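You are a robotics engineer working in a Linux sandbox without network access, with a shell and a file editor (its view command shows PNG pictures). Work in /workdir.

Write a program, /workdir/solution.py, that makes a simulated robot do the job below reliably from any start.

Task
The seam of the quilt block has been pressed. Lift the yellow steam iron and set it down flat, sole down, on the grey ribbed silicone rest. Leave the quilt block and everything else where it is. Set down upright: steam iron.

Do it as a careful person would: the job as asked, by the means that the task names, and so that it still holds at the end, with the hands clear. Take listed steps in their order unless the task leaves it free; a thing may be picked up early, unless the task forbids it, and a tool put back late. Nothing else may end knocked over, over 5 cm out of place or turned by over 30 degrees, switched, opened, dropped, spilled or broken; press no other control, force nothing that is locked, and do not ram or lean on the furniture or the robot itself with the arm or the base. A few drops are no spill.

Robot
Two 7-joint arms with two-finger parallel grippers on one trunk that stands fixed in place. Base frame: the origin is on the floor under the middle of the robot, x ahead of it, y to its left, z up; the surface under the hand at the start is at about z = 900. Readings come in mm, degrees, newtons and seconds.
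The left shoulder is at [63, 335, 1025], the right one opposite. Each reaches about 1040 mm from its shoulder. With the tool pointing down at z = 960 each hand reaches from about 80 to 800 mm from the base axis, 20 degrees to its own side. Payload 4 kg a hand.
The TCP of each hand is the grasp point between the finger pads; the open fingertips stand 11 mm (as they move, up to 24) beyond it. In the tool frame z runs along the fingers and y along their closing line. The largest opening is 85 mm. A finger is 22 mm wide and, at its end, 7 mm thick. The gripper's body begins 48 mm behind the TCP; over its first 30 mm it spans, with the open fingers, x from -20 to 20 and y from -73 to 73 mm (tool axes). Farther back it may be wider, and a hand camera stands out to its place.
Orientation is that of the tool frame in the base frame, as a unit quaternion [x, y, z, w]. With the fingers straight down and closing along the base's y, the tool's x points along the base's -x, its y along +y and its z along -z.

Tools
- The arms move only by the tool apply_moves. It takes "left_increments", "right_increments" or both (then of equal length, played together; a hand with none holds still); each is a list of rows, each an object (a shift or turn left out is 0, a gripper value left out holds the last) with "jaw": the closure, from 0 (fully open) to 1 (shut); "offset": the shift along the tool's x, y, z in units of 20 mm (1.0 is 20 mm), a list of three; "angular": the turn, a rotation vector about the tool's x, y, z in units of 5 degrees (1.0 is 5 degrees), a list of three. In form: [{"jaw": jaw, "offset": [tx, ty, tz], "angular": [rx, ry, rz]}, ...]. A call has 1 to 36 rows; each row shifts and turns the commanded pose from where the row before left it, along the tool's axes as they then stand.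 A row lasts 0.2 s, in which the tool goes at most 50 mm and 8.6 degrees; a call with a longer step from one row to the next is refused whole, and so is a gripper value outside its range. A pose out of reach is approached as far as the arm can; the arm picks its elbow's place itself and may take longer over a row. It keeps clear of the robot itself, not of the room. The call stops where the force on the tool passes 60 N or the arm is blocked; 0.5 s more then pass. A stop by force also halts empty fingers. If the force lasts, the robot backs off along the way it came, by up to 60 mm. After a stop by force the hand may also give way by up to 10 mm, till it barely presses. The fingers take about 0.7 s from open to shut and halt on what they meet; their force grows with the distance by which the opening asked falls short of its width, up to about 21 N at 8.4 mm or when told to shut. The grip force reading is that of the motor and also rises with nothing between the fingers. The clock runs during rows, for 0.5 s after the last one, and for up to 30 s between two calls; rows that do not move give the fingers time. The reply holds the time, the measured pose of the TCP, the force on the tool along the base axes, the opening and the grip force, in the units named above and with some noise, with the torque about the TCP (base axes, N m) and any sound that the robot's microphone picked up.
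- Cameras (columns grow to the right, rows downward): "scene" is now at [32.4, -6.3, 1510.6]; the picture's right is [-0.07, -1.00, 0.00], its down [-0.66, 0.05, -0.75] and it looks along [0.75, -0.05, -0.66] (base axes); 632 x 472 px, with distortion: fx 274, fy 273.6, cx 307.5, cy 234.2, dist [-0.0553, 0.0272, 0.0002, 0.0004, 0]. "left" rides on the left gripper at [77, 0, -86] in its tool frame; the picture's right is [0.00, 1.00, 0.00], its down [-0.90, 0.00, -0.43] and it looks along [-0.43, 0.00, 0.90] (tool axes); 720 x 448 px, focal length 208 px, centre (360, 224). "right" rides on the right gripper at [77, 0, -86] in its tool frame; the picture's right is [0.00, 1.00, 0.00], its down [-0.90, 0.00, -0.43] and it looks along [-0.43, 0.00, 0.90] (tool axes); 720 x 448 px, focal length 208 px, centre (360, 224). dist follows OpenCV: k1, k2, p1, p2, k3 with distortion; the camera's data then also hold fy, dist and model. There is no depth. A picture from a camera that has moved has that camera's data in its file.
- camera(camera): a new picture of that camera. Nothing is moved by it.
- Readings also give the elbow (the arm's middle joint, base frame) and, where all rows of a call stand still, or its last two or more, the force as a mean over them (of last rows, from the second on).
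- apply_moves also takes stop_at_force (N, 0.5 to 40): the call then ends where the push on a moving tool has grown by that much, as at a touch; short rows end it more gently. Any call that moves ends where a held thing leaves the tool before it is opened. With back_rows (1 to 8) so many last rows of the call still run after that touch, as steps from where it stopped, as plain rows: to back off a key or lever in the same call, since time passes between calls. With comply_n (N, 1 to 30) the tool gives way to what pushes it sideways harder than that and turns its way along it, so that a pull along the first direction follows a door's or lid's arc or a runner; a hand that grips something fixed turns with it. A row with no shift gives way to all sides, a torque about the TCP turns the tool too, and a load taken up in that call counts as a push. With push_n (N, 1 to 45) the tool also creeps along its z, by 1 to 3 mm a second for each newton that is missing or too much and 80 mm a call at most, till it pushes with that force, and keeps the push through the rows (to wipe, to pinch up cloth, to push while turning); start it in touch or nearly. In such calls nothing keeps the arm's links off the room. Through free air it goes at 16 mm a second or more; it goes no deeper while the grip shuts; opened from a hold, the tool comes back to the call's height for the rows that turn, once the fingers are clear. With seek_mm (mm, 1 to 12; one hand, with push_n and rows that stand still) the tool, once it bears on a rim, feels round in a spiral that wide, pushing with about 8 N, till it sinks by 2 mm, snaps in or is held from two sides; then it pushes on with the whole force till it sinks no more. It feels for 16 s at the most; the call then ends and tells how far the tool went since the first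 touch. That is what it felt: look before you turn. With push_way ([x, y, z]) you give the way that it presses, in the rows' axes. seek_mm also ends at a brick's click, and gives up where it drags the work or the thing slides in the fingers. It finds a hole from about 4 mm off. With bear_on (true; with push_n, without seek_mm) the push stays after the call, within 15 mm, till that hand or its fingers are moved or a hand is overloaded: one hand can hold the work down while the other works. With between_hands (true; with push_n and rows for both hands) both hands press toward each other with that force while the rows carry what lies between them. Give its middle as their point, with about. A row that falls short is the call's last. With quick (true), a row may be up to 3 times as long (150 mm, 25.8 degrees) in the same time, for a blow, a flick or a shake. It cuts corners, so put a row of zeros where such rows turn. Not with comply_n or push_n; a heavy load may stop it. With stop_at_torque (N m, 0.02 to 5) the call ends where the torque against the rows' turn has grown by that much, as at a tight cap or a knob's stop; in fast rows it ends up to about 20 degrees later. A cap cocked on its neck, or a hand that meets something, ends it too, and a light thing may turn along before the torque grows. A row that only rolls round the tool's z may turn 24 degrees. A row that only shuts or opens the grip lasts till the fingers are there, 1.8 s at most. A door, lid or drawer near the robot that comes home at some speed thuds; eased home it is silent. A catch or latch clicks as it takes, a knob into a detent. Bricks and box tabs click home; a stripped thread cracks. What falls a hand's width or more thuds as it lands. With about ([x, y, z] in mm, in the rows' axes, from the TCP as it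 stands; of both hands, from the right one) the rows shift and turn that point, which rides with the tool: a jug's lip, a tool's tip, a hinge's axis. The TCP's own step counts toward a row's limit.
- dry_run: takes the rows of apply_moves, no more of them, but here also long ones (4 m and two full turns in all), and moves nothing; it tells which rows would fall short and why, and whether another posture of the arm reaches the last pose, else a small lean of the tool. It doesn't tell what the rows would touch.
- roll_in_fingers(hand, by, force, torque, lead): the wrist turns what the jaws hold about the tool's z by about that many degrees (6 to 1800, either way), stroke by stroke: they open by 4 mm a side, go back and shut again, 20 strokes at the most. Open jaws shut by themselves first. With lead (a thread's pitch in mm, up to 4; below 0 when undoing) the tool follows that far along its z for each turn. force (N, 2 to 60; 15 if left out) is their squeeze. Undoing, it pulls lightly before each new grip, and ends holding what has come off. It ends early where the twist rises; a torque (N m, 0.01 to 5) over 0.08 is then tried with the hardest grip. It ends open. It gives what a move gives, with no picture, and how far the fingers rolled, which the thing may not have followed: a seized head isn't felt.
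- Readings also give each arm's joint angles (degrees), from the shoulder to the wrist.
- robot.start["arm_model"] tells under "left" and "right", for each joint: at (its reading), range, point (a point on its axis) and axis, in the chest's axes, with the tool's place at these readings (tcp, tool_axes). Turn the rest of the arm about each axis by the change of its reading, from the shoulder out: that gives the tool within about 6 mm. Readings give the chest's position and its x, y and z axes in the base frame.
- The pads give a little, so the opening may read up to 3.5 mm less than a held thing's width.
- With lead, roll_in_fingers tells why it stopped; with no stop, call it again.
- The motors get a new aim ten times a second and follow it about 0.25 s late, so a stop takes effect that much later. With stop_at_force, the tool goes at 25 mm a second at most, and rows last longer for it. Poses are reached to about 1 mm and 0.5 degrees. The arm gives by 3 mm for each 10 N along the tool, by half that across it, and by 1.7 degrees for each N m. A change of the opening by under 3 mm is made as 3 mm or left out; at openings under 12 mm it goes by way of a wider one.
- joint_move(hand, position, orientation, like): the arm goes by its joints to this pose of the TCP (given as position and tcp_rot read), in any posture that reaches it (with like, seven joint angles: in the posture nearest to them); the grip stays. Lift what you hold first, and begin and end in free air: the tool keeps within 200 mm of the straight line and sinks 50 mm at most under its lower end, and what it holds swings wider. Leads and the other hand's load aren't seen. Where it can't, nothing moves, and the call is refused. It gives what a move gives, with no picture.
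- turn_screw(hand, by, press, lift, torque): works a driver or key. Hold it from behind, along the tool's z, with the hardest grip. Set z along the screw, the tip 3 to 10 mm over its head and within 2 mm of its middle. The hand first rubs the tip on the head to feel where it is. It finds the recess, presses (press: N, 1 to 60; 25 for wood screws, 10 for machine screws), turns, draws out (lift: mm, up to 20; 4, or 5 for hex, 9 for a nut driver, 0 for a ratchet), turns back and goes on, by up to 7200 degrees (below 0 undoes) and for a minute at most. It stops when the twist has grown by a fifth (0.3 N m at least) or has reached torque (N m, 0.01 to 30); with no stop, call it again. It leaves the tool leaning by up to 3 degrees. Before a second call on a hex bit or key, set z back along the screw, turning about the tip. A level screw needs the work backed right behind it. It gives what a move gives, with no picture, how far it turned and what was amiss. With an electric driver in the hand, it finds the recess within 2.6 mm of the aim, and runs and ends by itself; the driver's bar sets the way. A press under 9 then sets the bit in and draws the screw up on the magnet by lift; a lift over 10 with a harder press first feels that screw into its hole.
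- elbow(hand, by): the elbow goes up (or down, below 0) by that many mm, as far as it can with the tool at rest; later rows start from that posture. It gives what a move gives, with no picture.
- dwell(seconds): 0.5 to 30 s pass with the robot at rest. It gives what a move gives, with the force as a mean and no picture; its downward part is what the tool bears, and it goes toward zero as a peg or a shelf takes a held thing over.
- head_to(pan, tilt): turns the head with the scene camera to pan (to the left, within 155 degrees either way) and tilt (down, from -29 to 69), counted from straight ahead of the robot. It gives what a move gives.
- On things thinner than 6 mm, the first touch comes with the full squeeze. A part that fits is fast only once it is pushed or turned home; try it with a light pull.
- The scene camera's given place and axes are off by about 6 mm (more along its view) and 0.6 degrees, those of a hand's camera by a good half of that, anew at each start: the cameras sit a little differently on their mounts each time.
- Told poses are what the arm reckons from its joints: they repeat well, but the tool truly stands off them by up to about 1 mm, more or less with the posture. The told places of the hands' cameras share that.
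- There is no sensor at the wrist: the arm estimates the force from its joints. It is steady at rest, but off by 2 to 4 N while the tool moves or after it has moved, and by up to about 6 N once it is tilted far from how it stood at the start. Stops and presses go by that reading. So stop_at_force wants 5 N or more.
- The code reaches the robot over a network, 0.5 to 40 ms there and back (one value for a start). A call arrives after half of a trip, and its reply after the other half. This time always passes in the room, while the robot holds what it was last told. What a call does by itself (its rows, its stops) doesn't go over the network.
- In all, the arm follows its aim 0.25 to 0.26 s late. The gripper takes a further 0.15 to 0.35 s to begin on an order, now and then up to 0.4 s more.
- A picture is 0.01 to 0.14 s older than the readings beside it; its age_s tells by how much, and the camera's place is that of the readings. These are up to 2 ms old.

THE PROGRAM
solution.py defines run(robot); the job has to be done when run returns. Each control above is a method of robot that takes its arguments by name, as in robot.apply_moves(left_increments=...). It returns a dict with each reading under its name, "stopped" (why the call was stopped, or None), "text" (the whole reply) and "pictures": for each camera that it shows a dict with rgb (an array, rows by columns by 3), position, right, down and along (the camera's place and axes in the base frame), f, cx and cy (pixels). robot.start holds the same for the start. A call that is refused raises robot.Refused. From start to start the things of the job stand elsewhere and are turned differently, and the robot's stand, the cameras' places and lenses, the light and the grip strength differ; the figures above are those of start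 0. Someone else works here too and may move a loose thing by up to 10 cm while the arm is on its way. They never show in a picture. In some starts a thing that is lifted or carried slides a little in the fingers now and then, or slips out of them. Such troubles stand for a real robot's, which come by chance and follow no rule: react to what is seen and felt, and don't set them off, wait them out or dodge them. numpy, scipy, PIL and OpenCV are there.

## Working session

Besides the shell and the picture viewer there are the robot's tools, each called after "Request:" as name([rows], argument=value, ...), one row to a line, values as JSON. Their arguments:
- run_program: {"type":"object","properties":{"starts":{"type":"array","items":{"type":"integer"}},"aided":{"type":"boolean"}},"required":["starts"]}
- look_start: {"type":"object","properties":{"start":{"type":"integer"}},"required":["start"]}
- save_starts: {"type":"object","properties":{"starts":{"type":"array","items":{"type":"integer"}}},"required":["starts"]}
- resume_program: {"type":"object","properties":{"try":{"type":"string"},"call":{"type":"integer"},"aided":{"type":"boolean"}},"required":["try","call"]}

Start 0 reads:
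time: 0.0
left_position: [360.1, 110.2, 1205.2]
left_tcp_rot: [0.0, 1.0, 0.0, 0.0]
left_wrist_force: [0.0, 0.0, 0.0]
left_ft_torque: [0.0, 0.0, 0.0]
left_grip_width: 85.2
left_grip_force: 0.1
left_joint angles: [31.7, 9.3, -5.6, 67.0, 0.9, 103.7, 143.0]
left_elbow: [119.8, 298.9, 1440.0]
right_position: [419.7, -188.0, 1154.3]
right_tcp_rot: [0.0, 1.0, 0.0, 0.0]
right_wrist_force: [0.0, 0.0, 0.0]
right_ft_torque: [0.0, 0.0, 0.0]
right_grip_width: 85.2
right_grip_force: 0.0
right_joint angles: [-6.9, 13.1, -37.8, 74.5, 8.0, 95.0, 150.5]
right_elbow: [149.9, -348.0, 1434.9]
chest position: [-0.2, -0.0, 1024.8]
chest axes: [[1.0, 0.0, 0.0], [0.0, 1.0, 0.0], [0.0, 0.0, 1.0]]
head pan, tilt: [-4.1, 41.1]
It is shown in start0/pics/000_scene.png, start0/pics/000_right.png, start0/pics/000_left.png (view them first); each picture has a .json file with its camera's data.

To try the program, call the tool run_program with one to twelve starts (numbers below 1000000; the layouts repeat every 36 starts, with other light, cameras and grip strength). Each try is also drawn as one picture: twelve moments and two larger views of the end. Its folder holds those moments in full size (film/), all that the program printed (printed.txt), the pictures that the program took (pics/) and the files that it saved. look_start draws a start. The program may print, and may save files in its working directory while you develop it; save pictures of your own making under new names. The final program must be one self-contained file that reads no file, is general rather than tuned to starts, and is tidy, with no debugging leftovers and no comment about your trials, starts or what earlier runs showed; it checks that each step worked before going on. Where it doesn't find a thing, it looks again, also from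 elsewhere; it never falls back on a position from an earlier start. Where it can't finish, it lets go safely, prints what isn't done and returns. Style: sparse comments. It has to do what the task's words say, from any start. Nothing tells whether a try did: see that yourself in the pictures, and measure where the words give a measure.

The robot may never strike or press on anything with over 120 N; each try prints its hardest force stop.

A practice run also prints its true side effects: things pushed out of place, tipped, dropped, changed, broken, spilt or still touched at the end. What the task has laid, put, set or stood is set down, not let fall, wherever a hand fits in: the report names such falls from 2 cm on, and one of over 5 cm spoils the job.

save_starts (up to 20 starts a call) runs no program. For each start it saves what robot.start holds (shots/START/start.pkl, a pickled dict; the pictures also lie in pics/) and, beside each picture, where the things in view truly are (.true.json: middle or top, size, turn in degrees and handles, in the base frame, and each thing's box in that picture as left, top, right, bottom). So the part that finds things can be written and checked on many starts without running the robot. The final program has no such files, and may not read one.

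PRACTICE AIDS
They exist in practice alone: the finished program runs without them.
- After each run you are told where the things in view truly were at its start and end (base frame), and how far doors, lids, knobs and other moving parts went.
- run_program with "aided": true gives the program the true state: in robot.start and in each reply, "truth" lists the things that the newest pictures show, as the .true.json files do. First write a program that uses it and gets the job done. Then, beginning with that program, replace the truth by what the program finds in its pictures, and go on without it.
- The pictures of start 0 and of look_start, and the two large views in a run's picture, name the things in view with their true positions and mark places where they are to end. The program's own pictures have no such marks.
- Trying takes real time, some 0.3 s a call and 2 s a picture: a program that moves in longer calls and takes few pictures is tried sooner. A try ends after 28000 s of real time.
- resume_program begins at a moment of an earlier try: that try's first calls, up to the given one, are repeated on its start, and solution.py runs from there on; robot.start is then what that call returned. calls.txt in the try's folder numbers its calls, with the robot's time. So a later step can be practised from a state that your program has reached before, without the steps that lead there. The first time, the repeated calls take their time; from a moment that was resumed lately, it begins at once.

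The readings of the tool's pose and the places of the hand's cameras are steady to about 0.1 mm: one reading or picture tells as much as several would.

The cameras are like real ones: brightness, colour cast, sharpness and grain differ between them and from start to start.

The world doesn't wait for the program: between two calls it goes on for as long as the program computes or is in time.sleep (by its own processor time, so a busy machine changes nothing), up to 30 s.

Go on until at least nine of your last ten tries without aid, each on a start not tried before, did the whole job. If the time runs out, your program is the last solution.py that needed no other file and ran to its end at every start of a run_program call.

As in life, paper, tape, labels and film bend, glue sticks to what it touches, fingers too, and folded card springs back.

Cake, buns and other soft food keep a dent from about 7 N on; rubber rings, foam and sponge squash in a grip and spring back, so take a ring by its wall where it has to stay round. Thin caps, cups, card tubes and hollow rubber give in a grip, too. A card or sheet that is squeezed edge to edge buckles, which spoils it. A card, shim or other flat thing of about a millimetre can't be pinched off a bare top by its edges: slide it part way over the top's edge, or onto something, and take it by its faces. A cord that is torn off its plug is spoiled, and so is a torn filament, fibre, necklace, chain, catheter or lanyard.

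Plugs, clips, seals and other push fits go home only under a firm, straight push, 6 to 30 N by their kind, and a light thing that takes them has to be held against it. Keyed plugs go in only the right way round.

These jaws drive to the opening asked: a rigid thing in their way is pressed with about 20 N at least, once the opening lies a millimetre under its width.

```bash
cd /workdir; ls -laR . | head -50; cat start0/pics/*.json
```

```text
.:
total 16
drwxr-xr-x  4 agent agent 4096 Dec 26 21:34 .
drwxr-xr-x 22 root  root  4096 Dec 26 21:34 ..
drwxr-xr-x  2 agent agent 4096 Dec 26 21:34 pics
drwxr-xr-x  3 agent agent 4096 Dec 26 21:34 start0

./pics:
total 8
drwxr-xr-x 2 agent agent 4096 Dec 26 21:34 .
drwxr-xr-x 4 agent agent 4096 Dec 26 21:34 ..

./start0:
total 12
drwxr-xr-x 3 agent agent 4096 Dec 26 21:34 .
drwxr-xr-x 4 agent agent 4096 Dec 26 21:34 ..
drwxr-xr-x 2 agent agent 4096 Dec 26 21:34 pics

./start0/pics:
total 1256
drwxr-xr-x 2 agent agent   4096 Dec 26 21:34 .
drwxr-xr-x 3 agent agent   4096 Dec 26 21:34 ..
-rw-r--r-- 1 agent agent    192 Jan  1  1970 000_left.json
-rw-r--r-- 1 agent agent 434694 Jan  1  1970 000_left.png
-rw-r--r-- 1 agent agent    196 Jan  1  1970 000_right.json
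-rw-r--r-- 1 agent agent 385178 Jan  1  1970 000_right.png
-rw-r--r-- 1 agent agent    273 Jan  1  1970 000_scene.json
-rw-r--r-- 1 agent agent 434409 Jan  1  1970 000_scene.png
{"position": [283.1, 109.2, 1291.1], "right": [0.0008, 1.0, 0.0005], "down": [0.9028, -0.0008, 0.4301], "along": [0.4301, 0.0001, -0.9028], "f": 207.5, "cx": 360.0, "cy": 224.0, "age_s": 0.02}{"position": [342.6, -189.2, 1239.7], "right": [0.0018, 1.0, -0.0001], "down": [0.9025, -0.0015, 0.4308], "along": [0.4308, -0.0008, -0.9025], "f": 207.5, "cx": 360.0, "cy": 224.0, "age_s": 0.035}{"position": [32.4, -6.3, 1510.6], "right": [-0.0711, -0.9975, 0.0], "down": [-0.6556, 0.0467, -0.7536], "along": [0.7517, -0.0535, -0.6573], "f": 274.0, "cx": 307.5, "cy": 234.2, "fy": 273.6, "dist": [-0.0553, 0.0272, 0.0002, 0.0004, 0], "model": "radial", "age_s": 0.048}
```

View /workdir/start0/pics/000_scene.png

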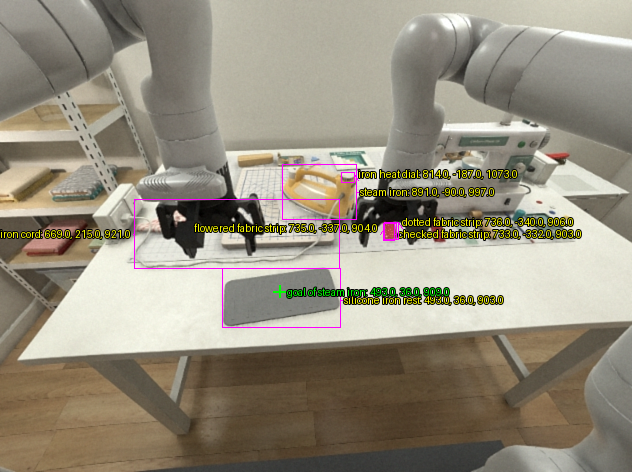

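View /workdir/start0/pics/000_right.png

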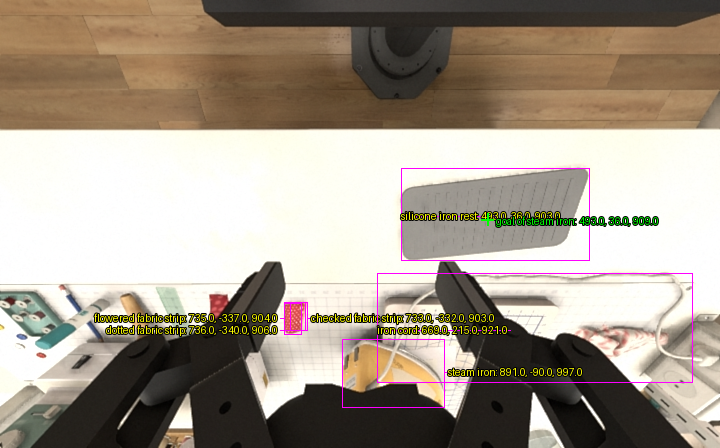

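View /workdir/start0/pics/000_left.png

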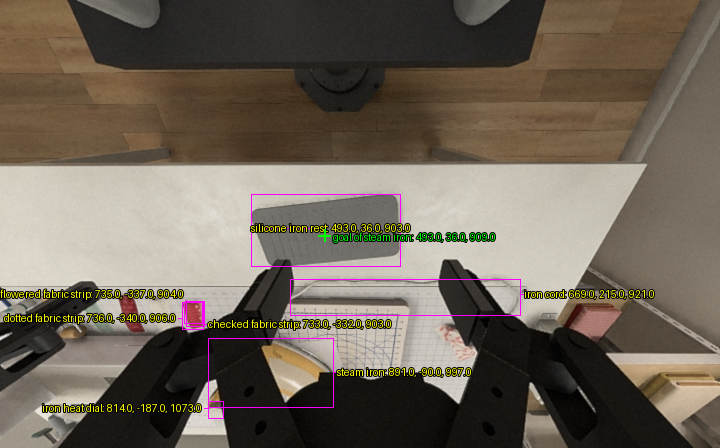

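Request:
save_starts(starts=[0,1,2,3,4,5,6,7,8,9,10,11,12,13,14,15,16,17,18,19])

```text
shots/0: start.pkl, pics/000_scene.true.json, pics/000_right.true.json, pics/000_left.true.json
shots/1: start.pkl, pics/000_scene.true.json, pics/000_right.true.json, pics/000_left.true.json
shots/2: start.pkl, pics/000_scene.true.json, pics/000_right.true.json, pics/000_left.true.json
shots/3: start.pkl, pics/000_scene.true.json, pics/000_right.true.json, pics/000_left.true.json
shots/4: start.pkl, pics/000_scene.true.json, pics/000_right.true.json, pics/000_left.true.json
shots/5: start.pkl, pics/000_scene.true.json, pics/000_right.true.json, pics/000_left.true.json
shots/6: start.pkl, pics/000_scene.true.json, pics/000_right.true.json, pics/000_left.true.json
shots/7: start.pkl, pics/000_scene.true.json, pics/000_right.true.json, pics/000_left.true.json
shots/8: start.pkl, pics/000_scene.true.json, pics/000_right.true.json, pics/000_left.true.json
shots/9: start.pkl, pics/000_scene.true.json, pics/000_right.true.json, pics/000_left.true.json
shots/10: start.pkl, pics/000_scene.true.json, pics/000_right.true.json, pics/000_left.true.json
shots/11: start.pkl, pics/000_scene.true.json, pics/000_right.true.json, pics/000_left.true.json
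shots/12: start.pkl, pics/000_scene.true.json, pics/000_right.true.json, pics/000_left.true.json
shots/13: start.pkl, pics/000_scene.true.json, pics/000_right.true.json, pics/000_left.true.json
shots/14: start.pkl, pics/000_scene.true.json, pics/000_right.true.json, pics/000_left.true.json
shots/15: start.pkl, pics/000_scene.true.json, pics/000_right.true.json, pics/000_left.true.json
shots/16: start.pkl, pics/000_scene.true.json, pics/000_right.true.json, pics/000_left.true.json
shots/17: start.pkl, pics/000_scene.true.json, pics/000_right.true.json, pics/000_left.true.json
shots/18: start.pkl, pics/000_scene.true.json, pics/000_right.true.json, pics/000_left.true.json
shots/19: start.pkl, pics/000_scene.true.json, pics/000_right.true.json, pics/000_left.true.json
```

Request:
look_start(start=1)

```text
time: 0.0
left_position: [448.9, 101.5, 1125.3]
left_tcp_rot: [0.0, 1.0, 0.0, 0.0]
left_wrist_force: [0.0, 0.0, 0.0]
left_ft_torque: [0.0, 0.0, 0.0]
left_grip_width: 85.1
left_grip_force: 0.1
left_joint angles: [15.9, 20.6, -22.8, 68.2, 7.8, 92.6, 143.0]
left_elbow: [202.0, 296.0, 1420.0]
right_position: [331.3, -177.5, 1196.4]
right_tcp_rot: [0.001, 1.0, 0.0, 0.0]
right_wrist_force: [0.0, 0.0, 0.0]
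right_ft_torque: [0.0, 0.0, 0.0]
right_grip_width: 85.1
right_grip_force: 0.0
right_joint angles: [28.9, 0.4, -0.2, 78.6, 0.0, 101.0, 150.9]
right_elbow: [64.8, -333.0, 1445.9]
chest position: [0.1, 0.2, 1024.7]
chest axes: [[1.0, -0.0002, 0.0], [0.0002, 1.0, 0.0], [0.0, 0.0, 1.0]]
head pan, tilt: [-10.7, 54.3]
pictures: runs/002_start1/pics/000_scene.png, runs/002_start1/pics/000_right.png, runs/002_start1/pics/000_left.png
```

```bash
cd /workdir; ls -R shots/0; cat shots/0/pics/000_scene.true.json; echo; python3 -c "
import pickle
d=pickle.load(open('shots/0/start.pkl','rb'))
for k,v in d.items():
    if k=='pictures':
        for c,p in v.items(): print(c,{a:(b if a!='rgb' else b.shape) for a,b in p.items()})
    else: print(k,repr(v))
"; nproc; free -g; python3 -V; pip list 2>/dev/null
```

```text
shots/0:
pics
start.pkl

shots/0/pics:
000_left.json
000_left.png
000_left.true.json
000_right.json
000_right.png
000_right.true.json
000_scene.json
000_scene.png
000_scene.true.json
{"time_s": 0.0, "things": [{"name": "steam iron", "centre": [891.0, -90.0, 997.0], "size": [302.0, 129.0, 142.0], "yaw": 52.0, "tilt": 0, "foot_top_z": [925.0, 1068.0], "handles": [[870.0, -116.0, 1055.0]], "box": [282, 164, 356, 219]}, {"name": "silicone iron rest", "centre": [493.0, 36.0, 903.0], "size": [145.0, 300.0, 6.0], "yaw": -173.0, "tilt": 0, "foot_top_z": [900.0, 906.0], "box": [222, 268, 340, 327]}, {"name": "iron heat dial", "centre": [814.0, -187.0, 1073.0], "handles": [[814.0, -187.0, 1073.0]], "moves": "turns", "axis": [0.0, 0.0, -1.0], "pivot": [814.0, -187.0, 1072.0], "now": 0.0, "shut_open": [0.0, 210.0], "box": [341, 172, 354, 182]}, {"name": "checked fabric strip", "centre": [733.0, -332.0, 903.0], "corners": [[778.0, -323.0, 903.0], [688.0, -301.0, 903.0], [688.0, -339.0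, 903.0], [779.0, -360.0, 903.0]], "top_z": 906.0, "own_corners": [[688.0, -301.0, 903.0], [688.0, -339.0, 903.0], [779.0, -360.0, 903.0], [778.0, -323.0, 903.0]], "lies_open": 1.0, "box": [383, 223, 394, 240]}, {"name": "flowered fabric strip", "centre": [735.0, -337.0, 904.0], "corners": [[779.0, -328.0, 903.0], [689.0, -307.0, 904.0], [690.0, -344.0, 904.0], [780.0, -365.0, 903.0]], "top_z": 907.0, "own_corners": [[689.0, -307.0, 904.0], [690.0, -344.0, 904.0], [780.0, -365.0, 903.0], [779.0, -328.0, 903.0]], "lies_open": 1.0, "box": [384, 223, 396, 239]}, {"name": "dotted fabric strip", "centre": [736.0, -340.0, 906.0], "corners": [[779.0, -326.0, 903.0], [687.0, -316.0, 906.0], [693.0, -352.0, 903.0], [785.0, -363.0, 904.0]], "top_z": 910.0, "own_corners": [[687.0, -316.0, 906.0], [693.0, -352.0, 903.0], [785.0, -363.0, 904.0], [779.0, -326.0, 903.0]], "lies_open": 1.0, "box": [384, 222, 398, 239]}, {"name": "iron cord", "centre": [669.0, 215.0, 921.0], "corners": [[800.0, 528.0, 955.0], [649.0, 479.0, 906.0], [673.0, -84.0, 932.0], [765.0, -154.0, 1016.0]], "top_z": 1016.0, "box": [134, 199, 339, 268]}]}
stopped None
text 'time: 0.0\nleft_position: [360.1, 110.2, 1205.2]\nleft_tcp_rot: [0.0, 1.0, 0.0, 0.0]\nleft_wrist_force: [0.0, 0.0, 0.0]\nleft_ft_torque: [0.0, 0.0, 0.0]\nleft_grip_width: 85.2\nleft_grip_force: 0.1\nleft_joint angles: [31.7, 9.3, -5.6, 67.0, 0.9, 103.7, 143.0]\nleft_elbow: [119.8, 298.9, 1440.0]\nright_position: [419.7, -188.0, 1154.3]\nright_tcp_rot: [0.0, 1.0, 0.0, 0.0]\nright_wrist_force: [0.0, 0.0, 0.0]\nright_ft_torque: [0.0, 0.0, 0.0]\nright_grip_width: 85.2\nright_grip_force: 0.0\nright_joint angles: [-6.9, 13.1, -37.8, 74.5, 8.0, 95.0, 150.5]\nright_elbow: [149.9, -348.0, 1434.9]\nchest position: [-0.2, -0.0, 1024.8]\nchest axes: [[1.0, 0.0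, 0.0], [0.0, 1.0, 0.0], [0.0, 0.0, 1.0]]\nhead pan, tilt: [-4.1, 41.1]'
time 0.0
left_position [360.1, 110.2, 1205.2]
left_tcp_rot [0.0, 1.0, 0.0, 0.0]
left_wrist_force [0.0, 0.0, 0.0]
left_ft_torque [0.0, 0.0, 0.0]
left_grip_width 85.2
left_grip_force 0.1
left_joint angles [31.7, 9.3, -5.6, 67.0, 0.9, 103.7, 143.0]
left_elbow [119.8, 298.9, 1440.0]
right_position [419.7, -188.0, 1154.3]
right_tcp_rot [0.0, 1.0, 0.0, 0.0]
right_wrist_force [0.0, 0.0, 0.0]
right_ft_torque [0.0, 0.0, 0.0]
right_grip_width 85.2
right_grip_force 0.0
right_joint angles [-6.9, 13.1, -37.8, 74.5, 8.0, 95.0, 150.5]
right_elbow [149.9, -348.0, 1434.9]
chest position [-0.2, -0.0, 1024.8]
chest axes [[1.0, 0.0, 0.0], [0.0, 1.0, 0.0], [0.0, 0.0, 1.0]]
head pan, tilt [-4.1, 41.1]
scene {'position': array([  32.4,   -6.3, 1510.6]), 'right': array([-0.0711, -0.9975,  0.    ]), 'down': array([-0.6556,  0.0467, -0.7536]), 'along': array([ 0.7517, -0.0535, -0.6573]), 'f': 274.0, 'cx': 307.5, 'cy': 234.2, 'fy': 273.6, 'dist': array([-0.0553,  0.0272,  0.0002,  0.0004,  0.    ]), 'model': 'radial', 'age_s': 0.048, 'rgb': (472, 632, 3)}
right {'position': array([ 342.6, -189.2, 1239.7]), 'right': array([ 1.8e-03,  1.0e+00, -1.0e-04]), 'down': array([ 0.9025, -0.0015,  0.4308]), 'along': array([ 4.308e-01, -8.000e-04, -9.025e-01]), 'f': 207.5, 'cx': 360.0, 'cy': 224.0, 'age_s': 0.035, 'rgb': (448, 720, 3)}
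left {'position': array([ 283.1,  109.2, 1291.1]), 'right': array([8.e-04, 1.e+00, 5.e-04]), 'down': array([ 9.028e-01, -8.000e-04,  4.301e-01]), 'along': array([ 4.301e-01,  1.000e-04, -9.028e-01]), 'f': 207.5, 'cx': 360.0, 'cy': 224.0, 'age_s': 0.02, 'rgb': (448, 720, 3)}
arm_model {'left': {'at': [31.71, 9.31, -5.58, 67.04, 0.94, 103.71, 142.96], 'range': [[-175.0, 175.0], [-126.0, 126.0], [-175.0, 175.0], [2.0, 145.0], [-175.0, 175.0], [-117.0, 117.0], [-175.0, 175.0]], 'point': [[60.0, 330.0, -128.4], [62.8, 334.6, 0.0], [95.1, 322.1, 207.6], [120.2, 299.1, 415.3], [278.1, 172.2, 464.7], [360.2, 110.1, 489.8], [360.1, 110.0, 322.4]], 'axis': [[0.0, 0.0, -1.0], [0.5256, 0.8507, 0.0], [0.1377, -0.085, 0.9868], [0.6048, 0.7962, -0.0157], [0.7759, -0.5847, 0.2367], [0.6018, 0.7987, 0.0002], [-0.0002, 0.0004, -1.0]], 'slides': [False, False, False, False, False, False, False], 'tcp': [360.0, 110.1, 180.3], 'tool_axes': [[-1.0, -0.0007, 0.0002], [-0.0007, 1.0, 0.0004], [-0.0002, 0.0004, -1.0]]}, 'right': {'at': [-6.89, 13.11, -37.78, 74.53, 8.03, 94.98, 150.54], 'range': [[-175.0, 175.0], [-126.0, 126.0], [-175.0, 175.0], [2.0, 145.0], [-175.0, 175.0], [-117.0, 117.0], [-175.0, 175.0]], 'point': [[60.0, -330.0, -128.4], [59.4, -335.3, 0.0], [105.9, -347.4, 204.9], [150.1, -347.7, 410.7], [327.8, -240.1, 429.7], [419.6, -188.1, 438.9], [419.6, -187.9, 271.5]], 'axis': [[0.0, 0.0, 1.0], [0.12, 0.9928, 0.0], [-0.2251, 0.0272, -0.974], [-0.4974, 0.8563, 0.1389], [-0.8675, -0.4898, -0.0871], [-0.4916, 0.8708, -0.0002], [-0.0004, 0.0, 1.0]], 'slides': [False, False, False, False, False, False, False], 'tcp': [419.6, -187.9, 129.4], 'tool_axes': [[-1.0, 0.0003, -0.0004], [0.0003, 1.0, 0.0], [0.0004, 0.0, -1.0]]}}
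2
               total        used        free      shared  buff/cache   available
Mem:               3           0           3           0           0           3
Swap:              0           0           0
Python 3.13.15
```

Request:
save_starts(starts=[20,21,22,23,24,25,26,27,28,29,30,31,32,33,34,35])

```text
shots/20: start.pkl, pics/000_scene.true.json, pics/000_right.true.json, pics/000_left.true.json
shots/21: start.pkl, pics/000_scene.true.json, pics/000_right.true.json, pics/000_left.true.json
shots/22: start.pkl, pics/000_scene.true.json, pics/000_right.true.json, pics/000_left.true.json
shots/23: start.pkl, pics/000_scene.true.json, pics/000_right.true.json, pics/000_left.true.json
shots/24: start.pkl, pics/000_scene.true.json, pics/000_right.true.json, pics/000_left.true.json
shots/25: start.pkl, pics/000_scene.true.json, pics/000_right.true.json, pics/000_left.true.json
shots/26: start.pkl, pics/000_scene.true.json, pics/000_right.true.json, pics/000_left.true.json
shots/27: start.pkl, pics/000_scene.true.json, pics/000_right.true.json, pics/000_left.true.json
shots/28: start.pkl, pics/000_scene.true.json, pics/000_right.true.json, pics/000_left.true.json
shots/29: start.pkl, pics/000_scene.true.json, pics/000_right.true.json, pics/000_left.true.json
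shots/30: start.pkl, pics/000_scene.true.json, pics/000_right.true.json, pics/000_left.true.json
shots/31: start.pkl, pics/000_scene.true.json, pics/000_right.true.json, pics/000_left.true.json
shots/32: start.pkl, pics/000_scene.true.json, pics/000_right.true.json, pics/000_left.true.json
shots/33: start.pkl, pics/000_scene.true.json, pics/000_right.true.json, pics/000_left.true.json
shots/34: start.pkl, pics/000_scene.true.json, pics/000_right.true.json, pics/000_left.true.json
shots/35: start.pkl, pics/000_scene.true.json, pics/000_right.true.json, pics/000_left.true.json
```

View /workdir/runs/002_start1/pics/000_scene.png

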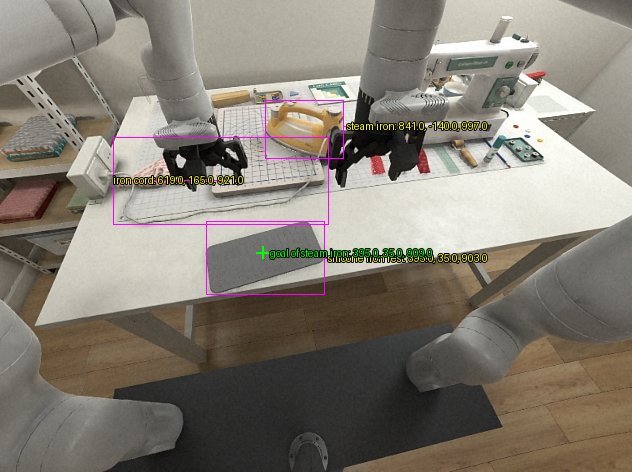

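```bash
cd /workdir; cat > tab.py <<'E'
import json,pickle
for s in range(36):
    d=pickle.load(open(f'shots/{s}/start.pkl','rb'))
    T={}
    for c in ['scene','left','right']:
        for t in json.load(open(f'shots/{s}/pics/000_{c}.true.json'))['things']: T.setdefault(t['name'],t)
    i=T.get('steam iron',{});r=T.get('silicone iron rest',{});c=T.get('iron cord',{})
    print(s,i.get('centre'),i.get('size'),i.get('yaw'),i.get('handles'),'| rest',r.get('centre'),r.get('size'),r.get('yaw'),'| cord',c.get('corners',[0])[0],d['head pan, tilt'],[n for n in T if n not in('steam iron','silicone iron rest','iron cord','iron heat dial') and 'strip' not in n])
E
python3 tab.py
python3 -c "
from PIL import Image
for k in range(3):
    W=Image.new('RGB',(632*3,472*4))
    for j in range(12):
        W.paste(Image.open(f'shots/{k*12+j}/pics/000_scene.png'),((j%3)*632,(j//3)*472))
    W.save(f'pics/m{k}.png')
"
```

```text
0 [891.0, -90.0, 997.0] [302.0, 129.0, 142.0] 52.0 [[870.0, -116.0, 1055.0]] | rest [493.0, 36.0, 903.0] [145.0, 300.0, 6.0] -173.0 | cord [800.0, 528.0, 955.0] [-4.1, 41.1] []
1 [841.0, -140.0, 997.0] [302.0, 129.0, 142.0] 52.0 [[820.0, -167.0, 1055.0]] | rest [395.0, 35.0, 903.0] [145.0, 300.0, 6.0] -172.0 | cord [750.0, 478.0, 955.0] [-10.7, 54.3] []
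2 [791.0, -140.0, 997.0] [302.0, 129.0, 142.0] 52.0 [[770.0, -166.0, 1055.0]] | rest [361.0, 33.0, 903.0] [145.0, 300.0, 6.0] -9.0 | cord [700.0, 478.0, 955.0] [-1.8, 49.9] ['iron steam button', 'iron spray button']
3 [841.0, -90.0, 997.0] [302.0, 129.0, 142.0] 52.0 [[820.0, -117.0, 1055.0]] | rest [420.0, 32.0, 903.0] [145.0, 300.0, 6.0] 165.0 | cord [750.0, 528.0, 955.0] [-9.3, 53.2] []
4 [841.0, -40.0, 997.0] [302.0, 129.0, 142.0] 52.0 [[820.0, -67.0, 1055.0]] | rest [410.0, 30.0, 903.0] [145.0, 300.0, 6.0] -8.0 | cord [750.0, 578.0, 955.0] [-13.2, 44.7] ['iron steam button']
5 [841.0, -140.0, 997.0] [302.0, 129.0, 142.0] 52.0 [[820.0, -167.0, 1055.0]] | rest [388.0, -177.0, 903.0] [145.0, 300.0, 6.0] 1.0 | cord [750.0, 478.0, 955.0] [-5.1, 47.1] ['thread tension dial']
6 [841.0, -140.0, 997.0] [302.0, 129.0, 142.0] 52.0 [[820.0, -166.0, 1055.0]] | rest [418.0, 181.0, 903.0] [145.0, 300.0, 6.0] 27.0 | cord [750.0, 478.0, 955.0] [2.5, 51.5] ['iron steam button']
7 [841.0, -140.0, 997.0] [302.0, 129.0, 142.0] 52.0 [[820.0, -167.0, 1055.0]] | rest [389.0, 142.0, 903.0] [145.0, 300.0, 6.0] -178.0 | cord [750.0, 478.0, 955.0] [8.4, 42.9] ['leaf print cotton']
8 [891.0, -90.0, 997.0] [302.0, 129.0, 142.0] 52.0 [[870.0, -117.0, 1055.0]] | rest [418.0, 327.0, 903.0] [145.0, 300.0, 6.0] 172.0 | cord [800.0, 528.0, 955.0] [12.9, 45.9] []
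9 [841.0, -90.0, 997.0] [302.0, 129.0, 142.0] 52.0 [[820.0, -117.0, 1055.0]] | rest [380.0, 218.0, 903.0] [145.0, 300.0, 6.0] 176.0 | cord [750.0, 528.0, 955.0] [3.4, 44.6] ['iron steam button', 'iron spray button']
10 [841.0, -90.0, 997.0] [302.0, 129.0, 142.0] 52.0 [[820.0, -116.0, 1055.0]] | rest [419.0, 250.0, 903.0] [145.0, 300.0, 6.0] 16.0 | cord [750.0, 528.0, 955.0] [13.7, 43.5] []
11 [891.0, -90.0, 997.0] [302.0, 129.0, 142.0] 52.0 [[870.0, -117.0, 1055.0]] | rest [473.0, 65.0, 903.0] [145.0, 300.0, 6.0] 17.0 | cord [800.0, 528.0, 955.0] [8.2, 41.2] []
12 [791.0, -90.0, 997.0] [302.0, 129.0, 142.0] 52.0 [[770.0, -116.0, 1055.0]] | rest [398.0, 97.0, 903.0] [145.0, 300.0, 6.0] 3.0 | cord [700.0, 528.0, 955.0] [10.4, 45.2] []
13 [841.0, -90.0, 997.0] [302.0, 129.0, 142.0] 52.0 [[820.0, -117.0, 1055.0]] | rest [410.0, 214.0, 903.0] [145.0, 300.0, 6.0] -161.0 | cord [750.0, 528.0, 955.0] [13.1, 55.2] []
14 [891.0, -90.0, 997.0] [302.0, 129.0, 142.0] 52.0 [[870.0, -117.0, 1055.0]] | rest [436.0, 37.0, 903.0] [145.0, 300.0, 6.0] 167.0 | cord [800.0, 528.0, 955.0] [7.1, 50.2] []
15 [891.0, -90.0, 997.0] [302.0, 129.0, 142.0] 52.0 [[870.0, -116.0, 1055.0]] | rest [449.0, 26.0, 903.0] [145.0, 300.0, 6.0] -164.0 | cord [800.0, 528.0, 955.0] [-1.1, 43.4] []
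16 [841.0, -140.0, 997.0] [302.0, 129.0, 142.0] 52.0 [[820.0, -167.0, 1055.0]] | rest [398.0, -47.0, 903.0] [145.0, 300.0, 6.0] 2.0 | cord [750.0, 478.0, 955.0] [-5.9, 50.5] []
17 [841.0, -140.0, 997.0] [302.0, 129.0, 142.0] 52.0 [[820.0, -167.0, 1055.0]] | rest [407.0, 71.0, 903.0] [145.0, 300.0, 6.0] -145.0 | cord [750.0, 478.0, 955.0] [-7.3, 52.5] ['leaf print cotton']
18 [841.0, -90.0, 997.0] [302.0, 129.0, 142.0] 52.0 [[820.0, -117.0, 1055.0]] | rest [462.0, 257.0, 903.0] [145.0, 300.0, 6.0] -10.0 | cord [750.0, 528.0, 955.0] [16.3, 46.3] ['iron steam button']
19 [891.0, -90.0, 997.0] [302.0, 129.0, 142.0] 52.0 [[870.0, -117.0, 1055.0]] | rest [443.0, 267.0, 903.0] [145.0, 300.0, 6.0] -26.0 | cord [800.0, 528.0, 955.0] [7.3, 41.2] []
20 [841.0, -140.0, 997.0] [302.0, 129.0, 142.0] 52.0 [[820.0, -167.0, 1055.0]] | rest [430.0, 92.0, 903.0] [145.0, 300.0, 6.0] 20.0 | cord [750.0, 478.0, 955.0] [7.9, 51.8] []
21 [891.0, -90.0, 997.0] [302.0, 129.0, 142.0] 52.0 [[870.0, -117.0, 1055.0]] | rest [475.0, 211.0, 903.0] [145.0, 300.0, 6.0] -13.0 | cord [800.0, 528.0, 955.0] [10.1, 52.5] []
22 [841.0, -90.0, 997.0] [302.0, 129.0, 142.0] 52.0 [[820.0, -117.0, 1055.0]] | rest [469.0, 108.0, 903.0] [145.0, 300.0, 6.0] 1.0 | cord [750.0, 528.0, 955.0] [-11.9, 44.6] []
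23 [841.0, -140.0, 997.0] [302.0, 129.0, 142.0] 52.0 [[820.0, -167.0, 1055.0]] | rest [390.0, -138.0, 903.0] [145.0, 300.0, 6.0] -176.0 | cord [750.0, 478.0, 955.0] [-17.1, 45.1] []
24 [841.0, -140.0, 997.0] [302.0, 129.0, 142.0] 52.0 [[820.0, -166.0, 1055.0]] | rest [385.0, -123.0, 903.0] [145.0, 300.0, 6.0] -179.0 | cord [750.0, 478.0, 955.0] [3.4, 53.3] []
25 [791.0, -90.0, 997.0] [302.0, 129.0, 142.0] 52.0 [[770.0, -116.0, 1055.0]] | rest [347.0, 210.0, 903.0] [145.0, 300.0, 6.0] -21.0 | cord [700.0, 528.0, 955.0] [12.6, 46.9] ['iron steam button', 'sewn centre patches', 'started quilt block', 'iron filler lid']
26 [791.0, -40.0, 997.0] [302.0, 129.0, 142.0] 52.0 [[770.0, -66.0, 1055.0]] | rest [376.0, 259.0, 903.0] [145.0, 300.0, 6.0] 11.0 | cord [700.0, 578.0, 955.0] [6.9, 54.5] []
27 [841.0, -140.0, 997.0] [302.0, 129.0, 142.0] 52.0 [[820.0, -167.0, 1055.0]] | rest [450.0, 157.0, 903.0] [145.0, 300.0, 6.0] 171.0 | cord [750.0, 478.0, 955.0] [7.8, 52.0] []
28 [841.0, -90.0, 997.0] [302.0, 129.0, 142.0] 52.0 [[820.0, -117.0, 1055.0]] | rest [401.0, 96.0, 903.0] [145.0, 300.0, 6.0] -152.0 | cord [750.0, 528.0, 955.0] [9.3, 44.5] []
29 [791.0, -90.0, 997.0] [302.0, 129.0, 142.0] 52.0 [[770.0, -116.0, 1055.0]] | rest [367.0, -123.0, 903.0] [145.0, 300.0, 6.0] -180.0 | cord [700.0, 528.0, 955.0] [-20.6, 48.6] ['iron steam button', 'sewn centre patches', 'iron spray button', 'iron filler lid', 'started quilt block']
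30 [791.0, -90.0, 997.0] [302.0, 129.0, 142.0] 52.0 [[770.0, -116.0, 1055.0]] | rest [364.0, 221.0, 903.0] [145.0, 300.0, 6.0] -22.0 | cord [700.0, 528.0, 955.0] [6.4, 52.9] ['iron steam button', 'iron spray button', 'sewn centre patches', 'started quilt block', 'iron filler lid']
31 [791.0, -140.0, 997.0] [302.0, 129.0, 142.0] 52.0 [[770.0, -166.0, 1055.0]] | rest [355.0, 145.0, 903.0] [145.0, 300.0, 6.0] -143.0 | cord [700.0, 478.0, 955.0] [-3.1, 49.6] []
32 [791.0, -140.0, 997.0] [302.0, 129.0, 142.0] 52.0 [[770.0, -166.0, 1055.0]] | rest [394.0, 86.0, 903.0] [145.0, 300.0, 6.0] 8.0 | cord [700.0, 478.0, 955.0] [-0.5, 46.2] ['iron steam button', 'iron spray button']
33 [841.0, -140.0, 997.0] [302.0, 129.0, 142.0] 52.0 [[820.0, -167.0, 1055.0]] | rest [411.0, 211.0, 903.0] [145.0, 300.0, 6.0] 6.0 | cord [750.0, 478.0, 955.0] [3.4, 44.6] ['leaf print cotton']
34 [891.0, -40.0, 997.0] [302.0, 129.0, 142.0] 52.0 [[870.0, -67.0, 1055.0]] | rest [484.0, 195.0, 903.0] [145.0, 300.0, 6.0] -11.0 | cord [800.0, 578.0, 955.0] [2.7, 50.5] []
35 [891.0, -90.0, 997.0] [302.0, 129.0, 142.0] 52.0 [[870.0, -117.0, 1055.0]] | rest [441.0, 184.0, 903.0] [145.0, 300.0, 6.0] 15.0 | cord [800.0, 528.0, 955.0] [6.2, 47.0] []
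```

View /workdir/pics/m0.png

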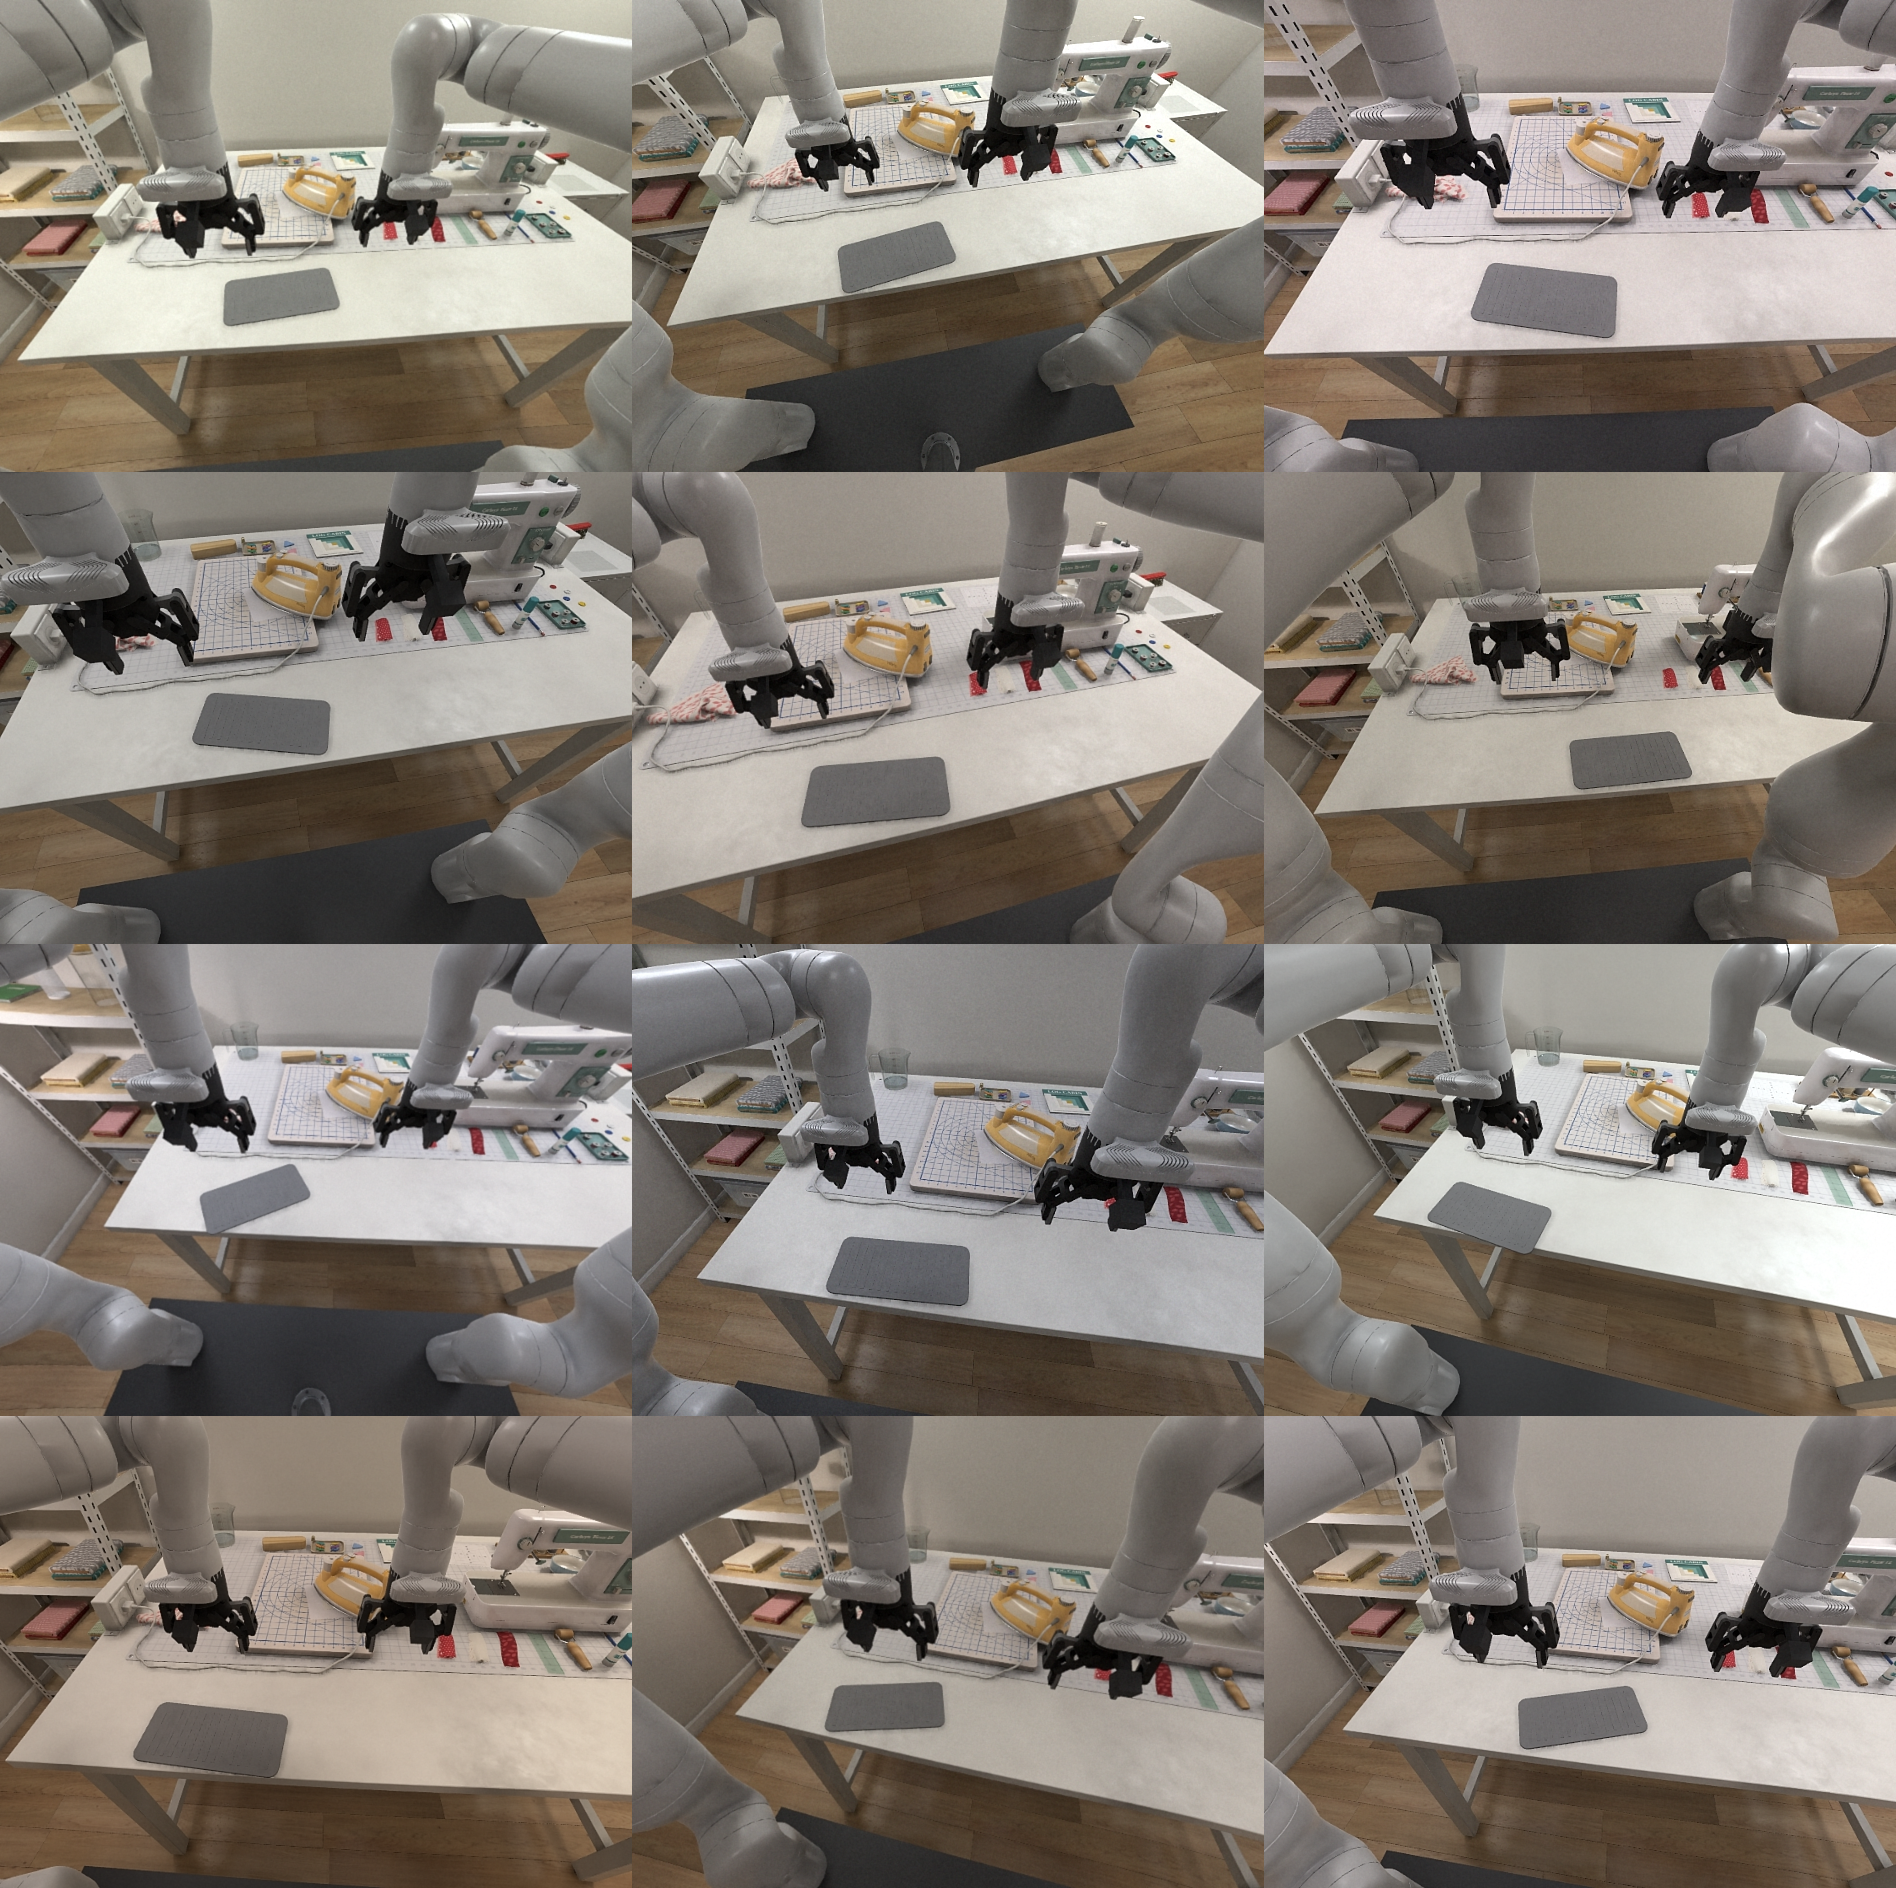

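```bash
cd /workdir; cat shots/29/pics/000_scene.true.json | python3 -m json.tool --compact | sed 's/{"name"/\n{"name"/g' | grep -v strip; python3 -c "
from PIL import Image
W=Image.new('RGB',(1500,1000))
for j,(s,b) in enumerate([(29,None),(2,None),(3,None),(4,None),(25,None),(30,None)]):
    import json
    t=[t for t in json.load(open(f'shots/{s}/pics/000_scene.true.json'))['things'] if t['name']=='steam iron'][0]['box']
    cx,cy=(t[0]+t[2])//2,(t[1]+t[3])//2
    W.paste(Image.open(f'shots/{s}/pics/000_scene.png').crop((cx-70,cy-60,cx+70,cy+80)).resize((500,500),Image.LANCZOS),((j%3)*500,(j//3)*500))
W.save('pics/z.png')
"
```

```text
{"time_s":0.0,"things":[
{"name":"steam iron","centre":[791.0,-90.0,997.0],"size":[302.0,129.0,142.0],"yaw":52.0,"tilt":0,"foot_top_z":[925.0,1068.0],"handles":[[770.0,-116.0,1055.0]],"box":[196,137,288,198]},
{"name":"silicone iron rest","centre":[367.0,-123.0,903.0],"size":[145.0,300.0,6.0],"yaw":-180.0,"tilt":0,"foot_top_z":[900.0,906.0],"box":[224,254,366,345]},
{"name":"iron cord","centre":[569.0,215.0,921.0],"corners":[[700.0,528.0,955.0],[549.0,479.0,906.0],[573.0,-84.0,932.0],[665.0,-154.0,1016.0]],"top_z":1016.0,"box":[-11,175,269,318]},
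{"name":"iron steam button","centre":[800.0,-62.0,1063.0],"handles":[[800.0,-62.0,1068.0]],"moves":"slides","axis":[0.0,0.0,-1.0],"now":-0.0,"shut_open":[0.0,4.0],"box":[216,139,224,145]},
{"name":"iron heat dial","centre":[714.0,-187.0,1073.0],"handles":[[714.0,-187.0,1073.0]],"moves":"turns","axis":[0.0,0.0,-1.0],"pivot":[714.0,-187.0,1072.0],"now":0.0,"shut_open":[0.0,210.0],"box":[264,139,281,152]},
{"name":"sewn centre patches","centre":[783.0,-31.0,926.0],"corners":[[817.0,-58.0,926.0],[807.0,5.0,926.0],[749.0,-5.0,926.0],[760.0,-68.0,926.0]],"top_z":926.0,"own_corners":[[749.0,-5.0,926.0],[760.0,-68.0,926.0],[817.0,-58.0,926.0],[807.0,5.0,926.0]],"lies_open":1.0,"box":[208,185,223,196]},
{"name":"iron spray button","centre":[816.0,-75.0,1063.0],"handles":[[816.0,-75.0,1068.0]],"moves":"slides","axis":[0.0,0.0,-1.0],"now":-0.0,"shut_open":[0.0,4.0],"box":[220,135,229,139]},
{"name":"iron filler lid","centre":[848.0,-18.0,1033.0],"handles":[[863.0,1.0,1033.0]],"moves":"turns","axis":[0.79,-0.62,0.0],"pivot":[834.0,-35.0,1034.0],"now":-0.0,"shut_open":[0.0,88.0],"box":[194,142,211,151]},
{"name":"started quilt block","centre":[802.0,-41.0,926.0],"corners":[[904.0,-114.0,930.0],[875.0,61.0,926.0],[700.0,32.0,926.0],[729.0,-143.0,926.0]],"top_z":930.0,"own_corners":[[700.0,32.0,926.0],[729.0,-143.0,926.0],[904.0,-114.0,930.0],[875.0,61.0,926.0]],"lies_open":1.0,"box":[186,174,240,210]}]}
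```

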